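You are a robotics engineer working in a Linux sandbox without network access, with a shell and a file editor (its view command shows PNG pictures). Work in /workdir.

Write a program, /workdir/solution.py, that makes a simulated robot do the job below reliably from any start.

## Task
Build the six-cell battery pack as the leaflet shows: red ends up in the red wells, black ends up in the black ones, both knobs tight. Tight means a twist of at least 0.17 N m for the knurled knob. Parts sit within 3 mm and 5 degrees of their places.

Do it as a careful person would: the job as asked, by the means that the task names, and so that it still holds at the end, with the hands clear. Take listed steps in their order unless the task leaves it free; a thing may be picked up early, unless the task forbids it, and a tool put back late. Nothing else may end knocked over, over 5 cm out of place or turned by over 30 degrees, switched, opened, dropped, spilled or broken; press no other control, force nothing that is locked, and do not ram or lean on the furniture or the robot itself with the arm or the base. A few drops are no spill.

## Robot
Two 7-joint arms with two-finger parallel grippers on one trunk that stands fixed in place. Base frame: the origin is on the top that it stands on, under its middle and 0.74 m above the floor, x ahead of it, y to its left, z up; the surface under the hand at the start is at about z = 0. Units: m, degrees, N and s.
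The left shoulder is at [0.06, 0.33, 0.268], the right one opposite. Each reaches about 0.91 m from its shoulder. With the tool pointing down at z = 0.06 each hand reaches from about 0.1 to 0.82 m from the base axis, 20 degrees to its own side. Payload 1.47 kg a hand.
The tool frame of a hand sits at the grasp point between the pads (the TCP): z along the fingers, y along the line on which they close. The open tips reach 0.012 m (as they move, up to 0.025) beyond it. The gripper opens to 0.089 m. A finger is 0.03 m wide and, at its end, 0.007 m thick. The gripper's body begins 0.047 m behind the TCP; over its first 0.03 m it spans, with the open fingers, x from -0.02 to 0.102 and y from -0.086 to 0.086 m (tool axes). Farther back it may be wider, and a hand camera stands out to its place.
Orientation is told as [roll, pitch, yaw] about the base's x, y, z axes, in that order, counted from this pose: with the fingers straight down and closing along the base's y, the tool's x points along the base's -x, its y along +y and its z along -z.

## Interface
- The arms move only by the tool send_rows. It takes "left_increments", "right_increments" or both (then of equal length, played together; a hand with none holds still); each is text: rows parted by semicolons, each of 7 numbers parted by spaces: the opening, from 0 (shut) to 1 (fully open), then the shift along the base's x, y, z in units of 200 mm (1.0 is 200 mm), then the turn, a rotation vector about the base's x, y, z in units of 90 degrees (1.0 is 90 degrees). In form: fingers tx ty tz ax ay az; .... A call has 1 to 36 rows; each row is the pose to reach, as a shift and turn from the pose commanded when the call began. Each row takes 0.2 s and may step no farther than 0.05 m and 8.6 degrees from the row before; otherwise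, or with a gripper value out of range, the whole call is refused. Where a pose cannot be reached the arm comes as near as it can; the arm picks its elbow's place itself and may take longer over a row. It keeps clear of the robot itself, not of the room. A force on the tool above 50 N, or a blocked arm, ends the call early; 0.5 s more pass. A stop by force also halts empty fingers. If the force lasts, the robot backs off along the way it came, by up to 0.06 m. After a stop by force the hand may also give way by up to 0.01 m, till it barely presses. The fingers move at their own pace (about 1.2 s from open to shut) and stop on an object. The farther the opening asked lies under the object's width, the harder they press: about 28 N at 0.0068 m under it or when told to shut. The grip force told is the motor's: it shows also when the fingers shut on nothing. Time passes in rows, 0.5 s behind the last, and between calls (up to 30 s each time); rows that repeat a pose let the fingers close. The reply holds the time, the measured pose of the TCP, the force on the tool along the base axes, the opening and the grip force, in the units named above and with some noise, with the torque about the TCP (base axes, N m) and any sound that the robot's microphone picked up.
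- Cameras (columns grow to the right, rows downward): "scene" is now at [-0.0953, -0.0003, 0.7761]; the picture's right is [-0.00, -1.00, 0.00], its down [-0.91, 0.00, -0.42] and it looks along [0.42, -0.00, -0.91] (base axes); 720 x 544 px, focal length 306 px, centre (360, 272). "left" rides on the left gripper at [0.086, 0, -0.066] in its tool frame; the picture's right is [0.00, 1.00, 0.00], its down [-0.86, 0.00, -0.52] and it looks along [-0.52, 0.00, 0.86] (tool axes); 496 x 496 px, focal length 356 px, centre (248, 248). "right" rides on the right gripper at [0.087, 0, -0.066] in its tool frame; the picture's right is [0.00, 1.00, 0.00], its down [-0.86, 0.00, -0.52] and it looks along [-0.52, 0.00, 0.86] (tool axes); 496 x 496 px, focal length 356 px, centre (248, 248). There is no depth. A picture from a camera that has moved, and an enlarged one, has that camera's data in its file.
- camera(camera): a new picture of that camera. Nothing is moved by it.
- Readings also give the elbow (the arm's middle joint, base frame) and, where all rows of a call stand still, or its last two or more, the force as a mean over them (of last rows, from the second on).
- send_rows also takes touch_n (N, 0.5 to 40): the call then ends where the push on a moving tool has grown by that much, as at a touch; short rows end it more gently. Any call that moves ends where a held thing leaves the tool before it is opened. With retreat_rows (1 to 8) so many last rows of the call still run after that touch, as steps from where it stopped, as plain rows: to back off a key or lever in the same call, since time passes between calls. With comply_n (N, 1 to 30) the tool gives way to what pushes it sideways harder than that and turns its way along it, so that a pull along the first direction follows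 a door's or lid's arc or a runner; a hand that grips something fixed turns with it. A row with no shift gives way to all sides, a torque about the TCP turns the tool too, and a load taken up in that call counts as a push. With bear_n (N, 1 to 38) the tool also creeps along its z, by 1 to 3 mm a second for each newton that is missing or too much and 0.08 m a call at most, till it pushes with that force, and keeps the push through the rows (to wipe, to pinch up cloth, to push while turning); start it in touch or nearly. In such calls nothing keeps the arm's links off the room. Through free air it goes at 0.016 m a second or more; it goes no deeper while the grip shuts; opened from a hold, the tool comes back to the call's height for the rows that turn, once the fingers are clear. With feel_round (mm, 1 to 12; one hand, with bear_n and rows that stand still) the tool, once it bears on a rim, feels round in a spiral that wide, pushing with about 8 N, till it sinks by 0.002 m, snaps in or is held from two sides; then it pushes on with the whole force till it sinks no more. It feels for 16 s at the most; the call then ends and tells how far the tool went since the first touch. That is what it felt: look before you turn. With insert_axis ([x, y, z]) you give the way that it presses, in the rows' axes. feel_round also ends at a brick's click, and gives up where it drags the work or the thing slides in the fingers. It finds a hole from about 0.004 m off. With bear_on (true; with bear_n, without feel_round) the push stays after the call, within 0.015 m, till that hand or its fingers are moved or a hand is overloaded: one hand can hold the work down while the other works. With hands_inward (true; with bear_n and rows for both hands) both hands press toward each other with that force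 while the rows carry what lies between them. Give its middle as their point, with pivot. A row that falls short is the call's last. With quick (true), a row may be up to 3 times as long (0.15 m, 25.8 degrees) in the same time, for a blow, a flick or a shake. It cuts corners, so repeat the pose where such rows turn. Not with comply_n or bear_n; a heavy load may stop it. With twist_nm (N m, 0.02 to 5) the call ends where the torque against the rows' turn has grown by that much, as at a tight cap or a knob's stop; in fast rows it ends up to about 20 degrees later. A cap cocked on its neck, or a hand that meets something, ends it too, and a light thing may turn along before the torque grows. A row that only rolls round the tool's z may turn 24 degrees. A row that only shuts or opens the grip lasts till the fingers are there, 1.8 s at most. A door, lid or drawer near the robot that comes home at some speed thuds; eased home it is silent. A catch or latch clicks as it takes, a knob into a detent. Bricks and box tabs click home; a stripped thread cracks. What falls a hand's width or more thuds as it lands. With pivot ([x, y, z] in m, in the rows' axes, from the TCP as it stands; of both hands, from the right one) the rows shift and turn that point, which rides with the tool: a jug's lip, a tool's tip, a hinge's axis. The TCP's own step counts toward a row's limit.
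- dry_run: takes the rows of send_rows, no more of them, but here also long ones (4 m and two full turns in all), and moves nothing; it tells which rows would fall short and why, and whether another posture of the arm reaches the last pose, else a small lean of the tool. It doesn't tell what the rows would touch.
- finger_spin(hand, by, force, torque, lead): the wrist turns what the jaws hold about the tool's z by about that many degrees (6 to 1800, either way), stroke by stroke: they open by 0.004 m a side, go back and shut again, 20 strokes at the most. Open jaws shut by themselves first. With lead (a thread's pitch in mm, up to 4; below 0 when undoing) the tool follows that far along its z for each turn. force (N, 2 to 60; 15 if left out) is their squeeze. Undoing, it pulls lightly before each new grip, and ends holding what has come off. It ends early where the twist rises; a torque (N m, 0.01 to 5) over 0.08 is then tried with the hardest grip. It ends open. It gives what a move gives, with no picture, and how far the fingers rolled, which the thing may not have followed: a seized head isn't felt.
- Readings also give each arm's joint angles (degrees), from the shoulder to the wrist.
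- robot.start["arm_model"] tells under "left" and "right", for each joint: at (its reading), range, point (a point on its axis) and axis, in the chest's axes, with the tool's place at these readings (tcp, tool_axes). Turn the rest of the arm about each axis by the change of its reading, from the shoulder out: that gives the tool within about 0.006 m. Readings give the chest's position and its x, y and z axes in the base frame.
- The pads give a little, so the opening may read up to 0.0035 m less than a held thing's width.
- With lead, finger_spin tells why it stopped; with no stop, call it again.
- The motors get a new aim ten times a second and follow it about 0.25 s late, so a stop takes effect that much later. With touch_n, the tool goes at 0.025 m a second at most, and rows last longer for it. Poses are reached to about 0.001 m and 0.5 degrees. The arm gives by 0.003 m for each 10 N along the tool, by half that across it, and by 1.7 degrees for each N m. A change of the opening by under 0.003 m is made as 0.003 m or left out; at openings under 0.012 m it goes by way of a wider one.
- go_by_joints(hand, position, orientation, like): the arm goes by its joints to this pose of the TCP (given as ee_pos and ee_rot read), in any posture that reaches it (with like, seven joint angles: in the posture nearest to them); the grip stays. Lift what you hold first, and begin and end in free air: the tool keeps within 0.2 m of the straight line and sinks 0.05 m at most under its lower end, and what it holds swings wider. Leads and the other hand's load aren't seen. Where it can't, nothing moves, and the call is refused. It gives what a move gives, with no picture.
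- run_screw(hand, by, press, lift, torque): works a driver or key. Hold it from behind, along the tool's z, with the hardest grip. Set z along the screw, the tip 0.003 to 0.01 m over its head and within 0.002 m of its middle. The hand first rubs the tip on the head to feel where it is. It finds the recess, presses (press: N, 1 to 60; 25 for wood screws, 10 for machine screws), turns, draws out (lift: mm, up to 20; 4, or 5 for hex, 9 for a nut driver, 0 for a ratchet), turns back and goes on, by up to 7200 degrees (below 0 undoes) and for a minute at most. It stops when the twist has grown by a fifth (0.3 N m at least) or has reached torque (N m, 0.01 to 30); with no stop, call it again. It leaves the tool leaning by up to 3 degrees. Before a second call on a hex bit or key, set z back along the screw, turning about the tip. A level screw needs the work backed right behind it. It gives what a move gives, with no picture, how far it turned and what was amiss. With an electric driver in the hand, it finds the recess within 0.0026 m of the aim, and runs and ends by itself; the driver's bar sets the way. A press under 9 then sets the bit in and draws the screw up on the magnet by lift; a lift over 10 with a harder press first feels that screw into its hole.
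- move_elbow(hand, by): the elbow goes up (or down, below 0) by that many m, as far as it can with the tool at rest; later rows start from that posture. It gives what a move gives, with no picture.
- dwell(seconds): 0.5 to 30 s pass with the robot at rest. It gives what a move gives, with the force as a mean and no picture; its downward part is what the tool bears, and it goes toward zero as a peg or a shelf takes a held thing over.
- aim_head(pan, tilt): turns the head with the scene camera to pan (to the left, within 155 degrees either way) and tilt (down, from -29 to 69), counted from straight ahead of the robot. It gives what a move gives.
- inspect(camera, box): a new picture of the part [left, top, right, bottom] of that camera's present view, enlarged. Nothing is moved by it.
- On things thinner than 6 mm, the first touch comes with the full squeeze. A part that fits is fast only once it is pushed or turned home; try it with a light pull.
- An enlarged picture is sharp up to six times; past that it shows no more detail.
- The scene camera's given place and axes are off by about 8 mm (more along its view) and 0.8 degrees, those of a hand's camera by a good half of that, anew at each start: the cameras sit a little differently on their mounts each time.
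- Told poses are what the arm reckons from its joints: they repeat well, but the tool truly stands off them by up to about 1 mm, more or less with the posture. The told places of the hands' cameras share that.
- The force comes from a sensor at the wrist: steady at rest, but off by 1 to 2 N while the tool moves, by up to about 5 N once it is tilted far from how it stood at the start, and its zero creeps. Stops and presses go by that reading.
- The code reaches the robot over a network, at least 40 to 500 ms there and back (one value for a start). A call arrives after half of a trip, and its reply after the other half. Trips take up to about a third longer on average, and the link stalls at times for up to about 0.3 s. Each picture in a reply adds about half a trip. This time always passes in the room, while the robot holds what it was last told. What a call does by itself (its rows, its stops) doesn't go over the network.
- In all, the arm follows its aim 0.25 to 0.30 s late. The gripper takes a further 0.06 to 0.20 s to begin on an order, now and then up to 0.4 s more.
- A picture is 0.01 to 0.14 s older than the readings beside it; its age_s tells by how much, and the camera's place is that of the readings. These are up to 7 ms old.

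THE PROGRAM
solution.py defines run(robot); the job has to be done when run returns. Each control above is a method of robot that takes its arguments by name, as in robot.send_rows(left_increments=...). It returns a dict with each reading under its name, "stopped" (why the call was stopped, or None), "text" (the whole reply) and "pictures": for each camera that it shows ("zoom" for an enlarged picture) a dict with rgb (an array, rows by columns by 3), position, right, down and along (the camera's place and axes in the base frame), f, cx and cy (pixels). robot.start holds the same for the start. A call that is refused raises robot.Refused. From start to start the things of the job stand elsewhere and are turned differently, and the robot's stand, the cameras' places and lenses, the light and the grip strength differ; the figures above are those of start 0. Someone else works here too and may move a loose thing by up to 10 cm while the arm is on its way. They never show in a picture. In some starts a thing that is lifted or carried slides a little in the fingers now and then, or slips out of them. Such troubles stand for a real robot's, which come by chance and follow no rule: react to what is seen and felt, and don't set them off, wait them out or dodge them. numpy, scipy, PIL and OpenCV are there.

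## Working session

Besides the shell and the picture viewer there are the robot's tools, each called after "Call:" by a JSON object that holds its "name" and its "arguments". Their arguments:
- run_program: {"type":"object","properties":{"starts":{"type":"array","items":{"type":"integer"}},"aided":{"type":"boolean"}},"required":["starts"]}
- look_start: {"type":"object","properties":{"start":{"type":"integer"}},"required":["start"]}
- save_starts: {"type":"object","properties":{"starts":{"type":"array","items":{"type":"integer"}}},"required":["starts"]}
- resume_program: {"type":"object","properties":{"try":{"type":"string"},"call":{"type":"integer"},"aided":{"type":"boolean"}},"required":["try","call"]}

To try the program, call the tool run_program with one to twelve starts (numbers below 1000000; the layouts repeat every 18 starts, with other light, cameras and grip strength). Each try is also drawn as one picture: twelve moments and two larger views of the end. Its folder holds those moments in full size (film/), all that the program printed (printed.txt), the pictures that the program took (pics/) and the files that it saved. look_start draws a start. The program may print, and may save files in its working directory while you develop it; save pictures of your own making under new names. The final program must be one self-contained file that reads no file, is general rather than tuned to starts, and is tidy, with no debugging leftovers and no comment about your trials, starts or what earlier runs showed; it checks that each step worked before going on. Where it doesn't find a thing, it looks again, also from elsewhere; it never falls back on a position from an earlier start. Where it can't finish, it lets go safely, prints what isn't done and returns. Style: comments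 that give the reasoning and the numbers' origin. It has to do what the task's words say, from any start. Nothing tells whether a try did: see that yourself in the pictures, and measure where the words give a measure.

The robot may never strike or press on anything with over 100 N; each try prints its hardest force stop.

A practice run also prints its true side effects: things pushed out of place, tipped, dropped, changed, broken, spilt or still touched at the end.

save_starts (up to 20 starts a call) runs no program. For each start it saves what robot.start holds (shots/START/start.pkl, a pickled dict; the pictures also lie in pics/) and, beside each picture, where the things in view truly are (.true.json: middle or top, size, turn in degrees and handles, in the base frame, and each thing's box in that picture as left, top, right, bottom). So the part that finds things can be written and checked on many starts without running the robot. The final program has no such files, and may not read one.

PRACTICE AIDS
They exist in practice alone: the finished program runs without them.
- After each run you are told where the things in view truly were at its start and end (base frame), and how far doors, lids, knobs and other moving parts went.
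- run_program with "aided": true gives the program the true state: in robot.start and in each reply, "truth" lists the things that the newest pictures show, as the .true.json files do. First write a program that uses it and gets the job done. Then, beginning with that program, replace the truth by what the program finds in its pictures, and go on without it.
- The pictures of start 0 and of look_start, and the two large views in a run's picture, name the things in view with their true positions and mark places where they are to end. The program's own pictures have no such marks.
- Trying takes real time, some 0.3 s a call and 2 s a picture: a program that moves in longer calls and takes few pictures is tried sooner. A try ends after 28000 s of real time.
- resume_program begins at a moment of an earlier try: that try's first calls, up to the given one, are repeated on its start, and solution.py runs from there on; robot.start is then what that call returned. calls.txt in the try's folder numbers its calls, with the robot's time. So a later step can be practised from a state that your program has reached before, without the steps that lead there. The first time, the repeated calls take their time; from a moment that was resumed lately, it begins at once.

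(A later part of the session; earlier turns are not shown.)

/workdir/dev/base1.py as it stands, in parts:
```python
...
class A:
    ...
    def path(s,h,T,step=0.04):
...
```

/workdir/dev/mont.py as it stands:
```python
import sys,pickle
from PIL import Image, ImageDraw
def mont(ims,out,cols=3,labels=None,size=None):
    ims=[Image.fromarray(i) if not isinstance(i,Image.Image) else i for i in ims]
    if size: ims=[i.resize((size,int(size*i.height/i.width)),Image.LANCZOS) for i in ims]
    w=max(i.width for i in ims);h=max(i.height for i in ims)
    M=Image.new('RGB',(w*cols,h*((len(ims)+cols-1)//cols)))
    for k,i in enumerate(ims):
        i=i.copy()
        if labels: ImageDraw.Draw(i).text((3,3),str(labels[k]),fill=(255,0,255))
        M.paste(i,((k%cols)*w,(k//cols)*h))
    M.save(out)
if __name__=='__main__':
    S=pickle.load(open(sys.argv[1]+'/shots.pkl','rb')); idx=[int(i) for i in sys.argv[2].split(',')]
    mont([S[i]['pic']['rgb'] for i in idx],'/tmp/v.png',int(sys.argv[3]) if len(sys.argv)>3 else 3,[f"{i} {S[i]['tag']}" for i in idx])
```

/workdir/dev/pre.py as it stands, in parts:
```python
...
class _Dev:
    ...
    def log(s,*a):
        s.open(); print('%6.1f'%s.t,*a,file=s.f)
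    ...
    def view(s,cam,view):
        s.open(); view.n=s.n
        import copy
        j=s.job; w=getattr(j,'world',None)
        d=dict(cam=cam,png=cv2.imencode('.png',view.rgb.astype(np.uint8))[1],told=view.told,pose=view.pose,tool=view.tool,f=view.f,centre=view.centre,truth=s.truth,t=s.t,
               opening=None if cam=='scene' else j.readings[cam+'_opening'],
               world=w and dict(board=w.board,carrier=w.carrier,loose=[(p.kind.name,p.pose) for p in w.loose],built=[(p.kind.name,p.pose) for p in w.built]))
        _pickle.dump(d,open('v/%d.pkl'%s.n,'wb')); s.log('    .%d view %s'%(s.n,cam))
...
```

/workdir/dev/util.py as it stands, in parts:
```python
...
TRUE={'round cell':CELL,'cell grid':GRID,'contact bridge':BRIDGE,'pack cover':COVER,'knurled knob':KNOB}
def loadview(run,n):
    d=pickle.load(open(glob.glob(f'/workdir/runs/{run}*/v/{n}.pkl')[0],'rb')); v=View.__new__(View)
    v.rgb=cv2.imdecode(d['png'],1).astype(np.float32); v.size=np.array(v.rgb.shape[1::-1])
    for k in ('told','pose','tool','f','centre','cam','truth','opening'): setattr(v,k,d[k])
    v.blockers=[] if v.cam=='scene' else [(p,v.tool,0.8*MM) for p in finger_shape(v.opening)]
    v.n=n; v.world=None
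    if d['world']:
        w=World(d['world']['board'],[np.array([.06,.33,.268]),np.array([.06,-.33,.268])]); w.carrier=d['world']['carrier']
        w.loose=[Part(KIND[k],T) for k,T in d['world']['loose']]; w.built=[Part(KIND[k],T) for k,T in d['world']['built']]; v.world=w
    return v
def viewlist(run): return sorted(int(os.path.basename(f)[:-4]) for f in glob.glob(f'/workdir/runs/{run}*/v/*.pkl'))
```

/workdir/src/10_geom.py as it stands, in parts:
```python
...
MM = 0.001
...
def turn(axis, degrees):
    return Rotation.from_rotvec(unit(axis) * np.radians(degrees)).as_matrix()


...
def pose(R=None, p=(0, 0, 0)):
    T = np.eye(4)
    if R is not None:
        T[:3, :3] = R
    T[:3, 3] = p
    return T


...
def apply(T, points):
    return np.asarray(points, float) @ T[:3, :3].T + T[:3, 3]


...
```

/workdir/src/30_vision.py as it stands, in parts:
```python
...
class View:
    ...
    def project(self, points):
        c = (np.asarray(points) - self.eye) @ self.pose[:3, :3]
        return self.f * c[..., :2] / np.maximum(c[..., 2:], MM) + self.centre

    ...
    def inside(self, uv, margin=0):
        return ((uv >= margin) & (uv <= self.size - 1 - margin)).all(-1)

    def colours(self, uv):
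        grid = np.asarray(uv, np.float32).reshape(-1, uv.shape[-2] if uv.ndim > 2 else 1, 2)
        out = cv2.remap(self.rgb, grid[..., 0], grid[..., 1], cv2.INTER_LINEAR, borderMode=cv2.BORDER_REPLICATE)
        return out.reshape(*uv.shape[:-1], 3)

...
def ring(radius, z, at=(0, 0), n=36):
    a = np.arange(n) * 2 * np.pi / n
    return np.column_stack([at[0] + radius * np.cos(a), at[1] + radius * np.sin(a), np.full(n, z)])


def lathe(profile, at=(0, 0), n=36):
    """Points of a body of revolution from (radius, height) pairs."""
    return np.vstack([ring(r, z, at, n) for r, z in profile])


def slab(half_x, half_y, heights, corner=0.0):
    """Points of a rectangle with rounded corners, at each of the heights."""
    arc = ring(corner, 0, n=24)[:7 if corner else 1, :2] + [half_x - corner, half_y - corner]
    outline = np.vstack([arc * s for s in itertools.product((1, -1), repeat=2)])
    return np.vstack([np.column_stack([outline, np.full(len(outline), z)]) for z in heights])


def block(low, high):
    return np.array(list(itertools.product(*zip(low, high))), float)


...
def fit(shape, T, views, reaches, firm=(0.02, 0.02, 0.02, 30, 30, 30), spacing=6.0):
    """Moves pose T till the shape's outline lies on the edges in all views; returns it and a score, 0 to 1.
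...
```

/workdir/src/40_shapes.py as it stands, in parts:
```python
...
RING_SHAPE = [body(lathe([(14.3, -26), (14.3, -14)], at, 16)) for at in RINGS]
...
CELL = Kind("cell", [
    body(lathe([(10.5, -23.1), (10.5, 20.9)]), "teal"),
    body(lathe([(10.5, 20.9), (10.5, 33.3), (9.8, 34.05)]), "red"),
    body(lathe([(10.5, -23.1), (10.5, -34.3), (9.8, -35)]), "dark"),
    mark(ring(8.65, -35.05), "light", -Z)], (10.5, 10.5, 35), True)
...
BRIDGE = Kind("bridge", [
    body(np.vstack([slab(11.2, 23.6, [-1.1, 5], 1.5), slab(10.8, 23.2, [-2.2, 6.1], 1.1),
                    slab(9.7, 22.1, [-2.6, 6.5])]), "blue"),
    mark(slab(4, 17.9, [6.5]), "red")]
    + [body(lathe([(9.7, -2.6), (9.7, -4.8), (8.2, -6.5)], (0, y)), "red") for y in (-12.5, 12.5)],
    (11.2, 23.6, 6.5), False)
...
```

View /tmp/v.png

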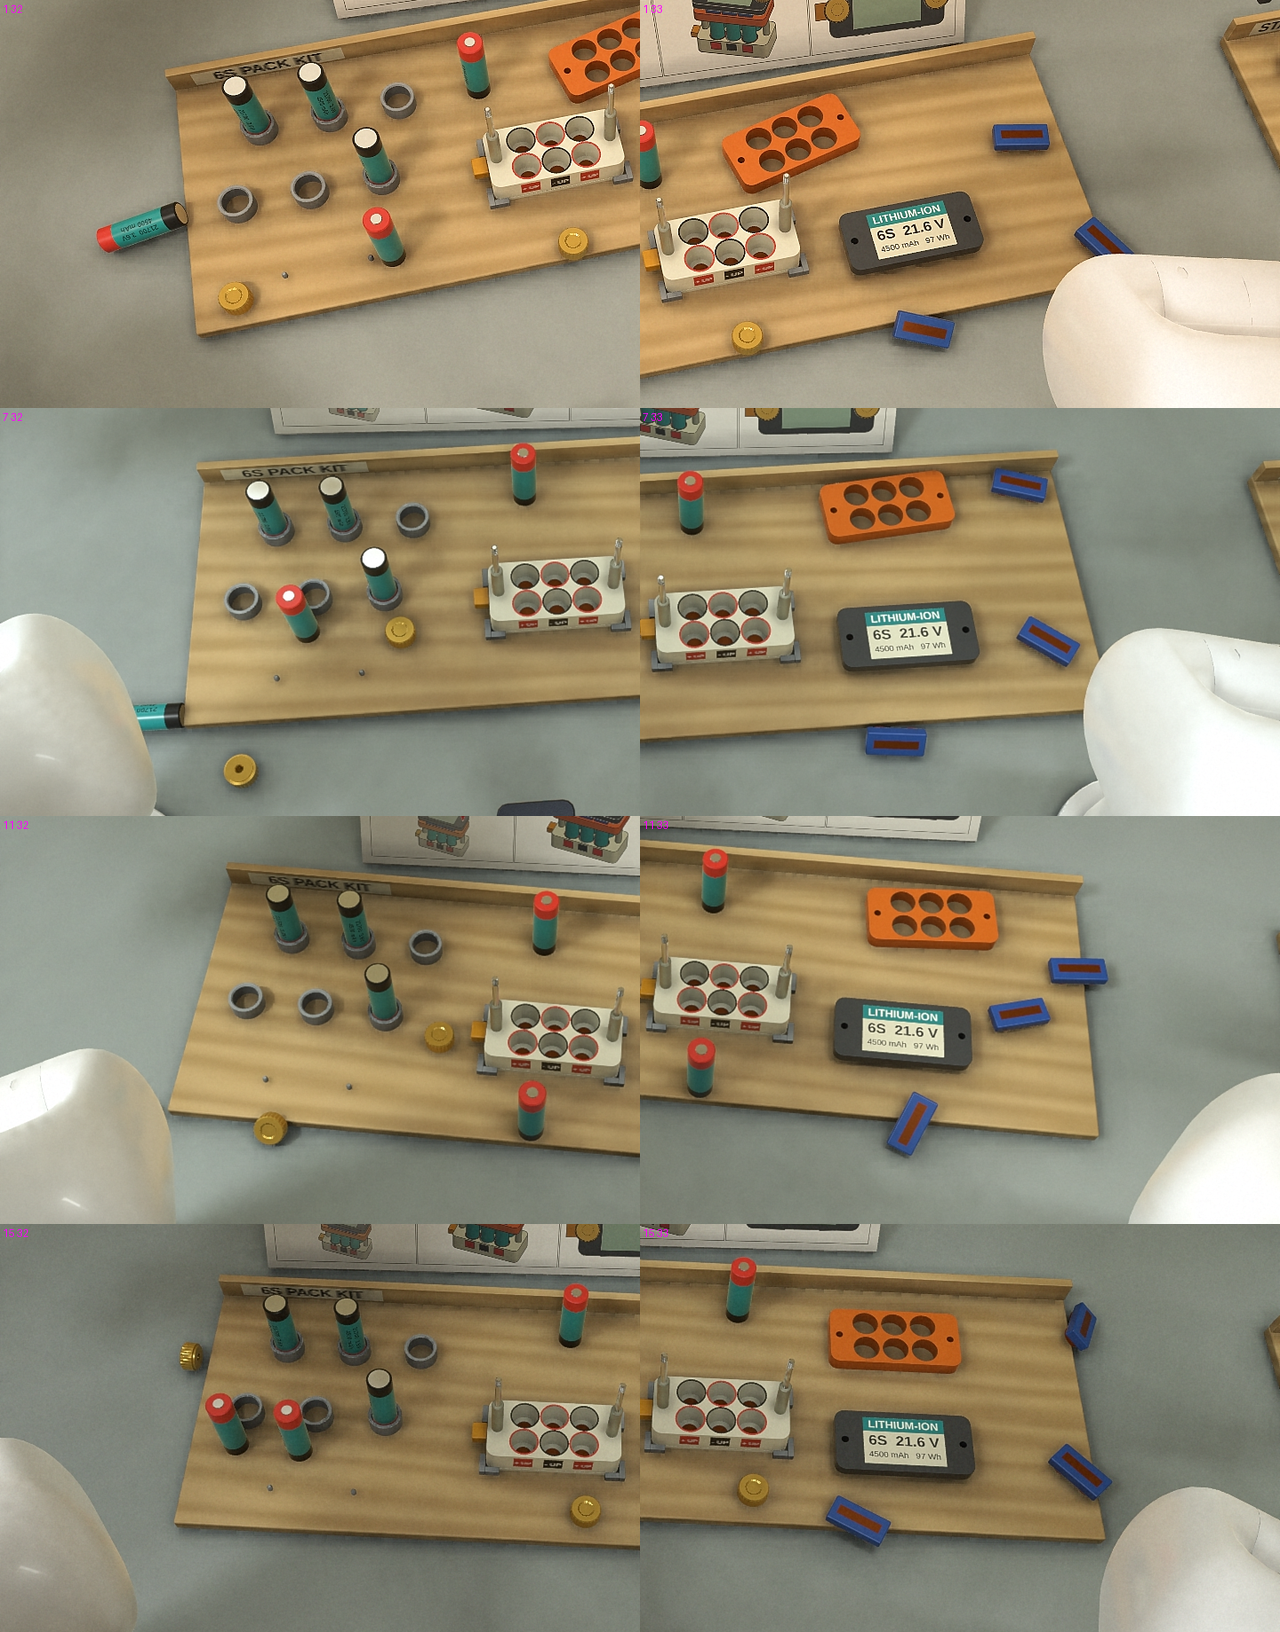

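```bash
cd /workdir && export OMP_NUM_THREADS=1 && sed -i 's#/workdir/runs/{run}\*/v#/workdir/runs/{run}/v#g' dev/util.py && cat > dev/t.py <<'E'
from util import *
import collections
D=collections.defaultdict(list)
def lc(c): c=c+4; return np.stack([np.log(c[...,0]/c[...,1]),np.log(c[...,2]/c[...,1]),np.log(c.sum(-1)/3)],-1)
def fill(view,pts,er=2):
    m=np.zeros(view.rgb.shape[:2],np.uint8); cv2.fillConvexPoly(m,cv2.convexHull(view.project(pts).round().astype(np.int32)),1)
    return cv2.erode(m,np.ones((2*er+1,)*2,np.uint8))>0 if er>0 else cv2.dilate(m,np.ones((-2*er+1,)*2,np.uint8))>0
for run in sorted(glob.glob('runs/00[78]*')):
    r=os.path.basename(run); V=[loadview(r,n) for n in viewlist(r)]; C=V[-1].world.carrier
    W={}
    for cam in('scene','left','right'):
        v=[v for v in V if v.cam==cam][-1 if cam=='scene' else 1]
        pts=apply(C,np.array([(x,y,0) for x in(-50,-45,45,50) for y in(-20,-15,15,20)])*MM)
        W[cam]=np.median(lc(v.colours(v.project(pts))),0)
    D['white'].append(np.array(list(W.values())))
    S=[v for v in V if v.cam=='scene'][-2:]+[v for v in V if v.n>33 and v.cam!='scene']
    for v in S:
        L=lc(cv2.GaussianBlur(v.rgb,(0,0),1))-W[v.cam]; used=np.zeros(L.shape[:2],bool); tag=v.cam[0]=='s' and 's' or 'h'
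        for t in v.truth:
            if t['name'] not in TRUE: continue
            k=TRUE[t['name']]; T=pose(turn(Z,t['yaw'])@turn(X,t['tilt']),t['centre'])
            used|=fill(v,apply(T,block(-k.half.max()*np.ones(3),k.half.max()*np.ones(3))),-3)
            if t['tilt'] not in(0,180) or not v.inside(v.project(T[:3,3]),30): continue
            T,sc=fit(k.shape,T,[v],(3,2,1.5),(.002,.002,.001,1,1,3))
            if sc<0.75: continue
            m=fill(v,apply(T,k.shape[0].points))
            if k is CELL:
                top=1 if t['tilt']==0 else 2; mt=fill(v,apply(T,k.shape[top].points)); m&=~fill(v,apply(T,k.shape[top].points),-2)
                m&=~fill(v,apply(T,lathe([(14.3,35),(14.3,23)] if top==2 else [(0.1,-35)])*MM),-2) if top==2 else True
                mt&=~fill(v,apply(T,ring(5,35)*MM if top==1 else ring(8.7,-35)*MM),-2)
                D[('red' if top==1 else 'black')+tag].append(L[mt])
            for p in k.shape[1:]:
                if p.facing is not None and k is not CELL: m&=~fill(v,apply(T,p.points),-2)
            if k is BRIDGE: D['strip'+tag].append(L[fill(v,apply(T,k.shape[1].points))])
            D[k.name+tag].append(L[m])
        b=fill(v,apply(C,slab(305,112,[-26])*MM+[0,0.026,0]),3)&~used&~fill(v,apply(C,block((-75,-35,-26),(65,35,76))*MM),-3)
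        for p in RING_SHAPE: b&=~fill(v,apply(C,p.points),-3)
        if tag=='s' and b.any(): D['wood'+tag].append(L[b][::7]); D['table'].append(L[fill(v,apply(C,slab(200,20,[-38])*MM+[0,-0.13,0]))&~used][::7])
        if tag=='s': D['tab'].append(L[fill(v,apply(C,block((-67,-5,-13),(-60,5,-12))*MM),0)])
for k in sorted(D):
    A=[a for a in D[k] if len(a)]
    a=np.vstack(A); print('%-8s'%k,len(A),' '.join(str(np.percentile(a[:,i],[1,10,50,90,99]).round(2)) for i in range(3)))
E
python3 dev/t.py
```

```text
blackh   15 [-0.07 -0.02  0.09  0.16  0.2 ] [-0.39 -0.28 -0.15  0.08  0.18] [-2.07 -1.84 -1.49 -0.97 -0.65]
blacks   9 [0.01 0.09 0.14 0.18 0.2 ] [-0.38 -0.29 -0.23 -0.16 -0.09] [-1.97 -1.91 -1.72 -1.47 -1.23]
bridgeh  11 [-0.49 -0.46 -0.34 -0.09  0.07] [0.05 0.39 0.61 0.7  0.73] [-1.63 -1.27 -0.74 -0.54 -0.38]
bridges  25 [-0.5  -0.46 -0.36 -0.24 -0.09] [0.44 0.57 0.64 0.7  0.73] [-1.29 -1.11 -0.72 -0.62 -0.52]
cellh    27 [-1.04 -0.85 -0.58 -0.25 -0.1 ] [-0.21 -0.13 -0.05  0.06  0.15] [-1.45 -1.2  -0.95 -0.54 -0.39]
cells    47 [-0.95 -0.83 -0.66 -0.41 -0.24] [-0.12 -0.06  0.01  0.06  0.08] [-1.26 -1.08 -0.91 -0.75 -0.63]
coverh   13 [-0.06 -0.05 -0.04  0.01  0.16] [-0.3   0.05  0.11  0.14  0.17] [-1.67 -1.05 -0.73 -0.55 -0.4 ]
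covers   14 [-0.05 -0.04 -0.02  0.06  0.13] [-0.15 -0.03  0.09  0.1   0.11] [-1.52 -1.26 -0.96 -0.9  -0.85]
gridh    8 [0.41 0.49 0.58 0.65 0.68] [-0.87 -0.7  -0.45 -0.24 -0.13] [-1.47 -0.73 -0.37 -0.14  0.08]
grids    16 [0.55 0.6  0.64 0.69 0.73] [-1.08 -0.94 -0.8  -0.59 -0.48] [-1.29 -1.02 -0.47 -0.4  -0.36]
knobh    40 [0.   0.13 0.19 0.31 0.37] [-1.22 -0.92 -0.69 -0.54 -0.33] [-1.05 -0.78 -0.36  0.03  0.28]
knobs    26 [0.11 0.18 0.21 0.29 0.34] [-1.05 -0.89 -0.72 -0.63 -0.49] [-0.97 -0.77 -0.41 -0.27 -0.14]
redh     17 [0.39 0.64 0.99 1.19 1.3 ] [-0.51 -0.31 -0.06  0.11  0.18] [-1.14 -0.96 -0.55 -0.25  0.13]
reds     38 [0.81 0.93 1.06 1.17 1.22] [-0.37 -0.29 -0.11 -0.02  0.02] [-1.07 -0.94 -0.66 -0.47 -0.37]
striph   11 [0.59 0.62 0.65 0.7  0.75] [-1.13 -0.97 -0.77 -0.61 -0.27] [-1.28 -1.22 -0.98 -0.7  -0.53]
strips   25 [0.57 0.65 0.7  0.75 0.78] [-1.29 -1.14 -0.87 -0.49 -0.11] [-1.45 -1.36 -1.16 -0.84 -0.8 ]
tab      28 [0.3  0.31 0.33 0.35 0.39] [-1.28 -1.12 -0.87 -0.71 -0.61] [-0.93 -0.64 -0.48 -0.41 -0.38]
table    28 [-0.07 -0.07 -0.06 -0.05 -0.04] [0.05 0.06 0.08 0.09 0.1 ] [-0.43 -0.39 -0.31 -0.23 -0.16]
white    14 [-0.02 -0.    0.03  0.07  0.13] [-0.27 -0.23 -0.17 -0.13 -0.12] [4.77 4.95 5.16 5.35 5.4 ]
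woods    28 [0.12 0.13 0.15 0.17 0.19] [-0.32 -0.28 -0.24 -0.22 -0.2 ] [-0.61 -0.46 -0.31 -0.19 -0.09]
```

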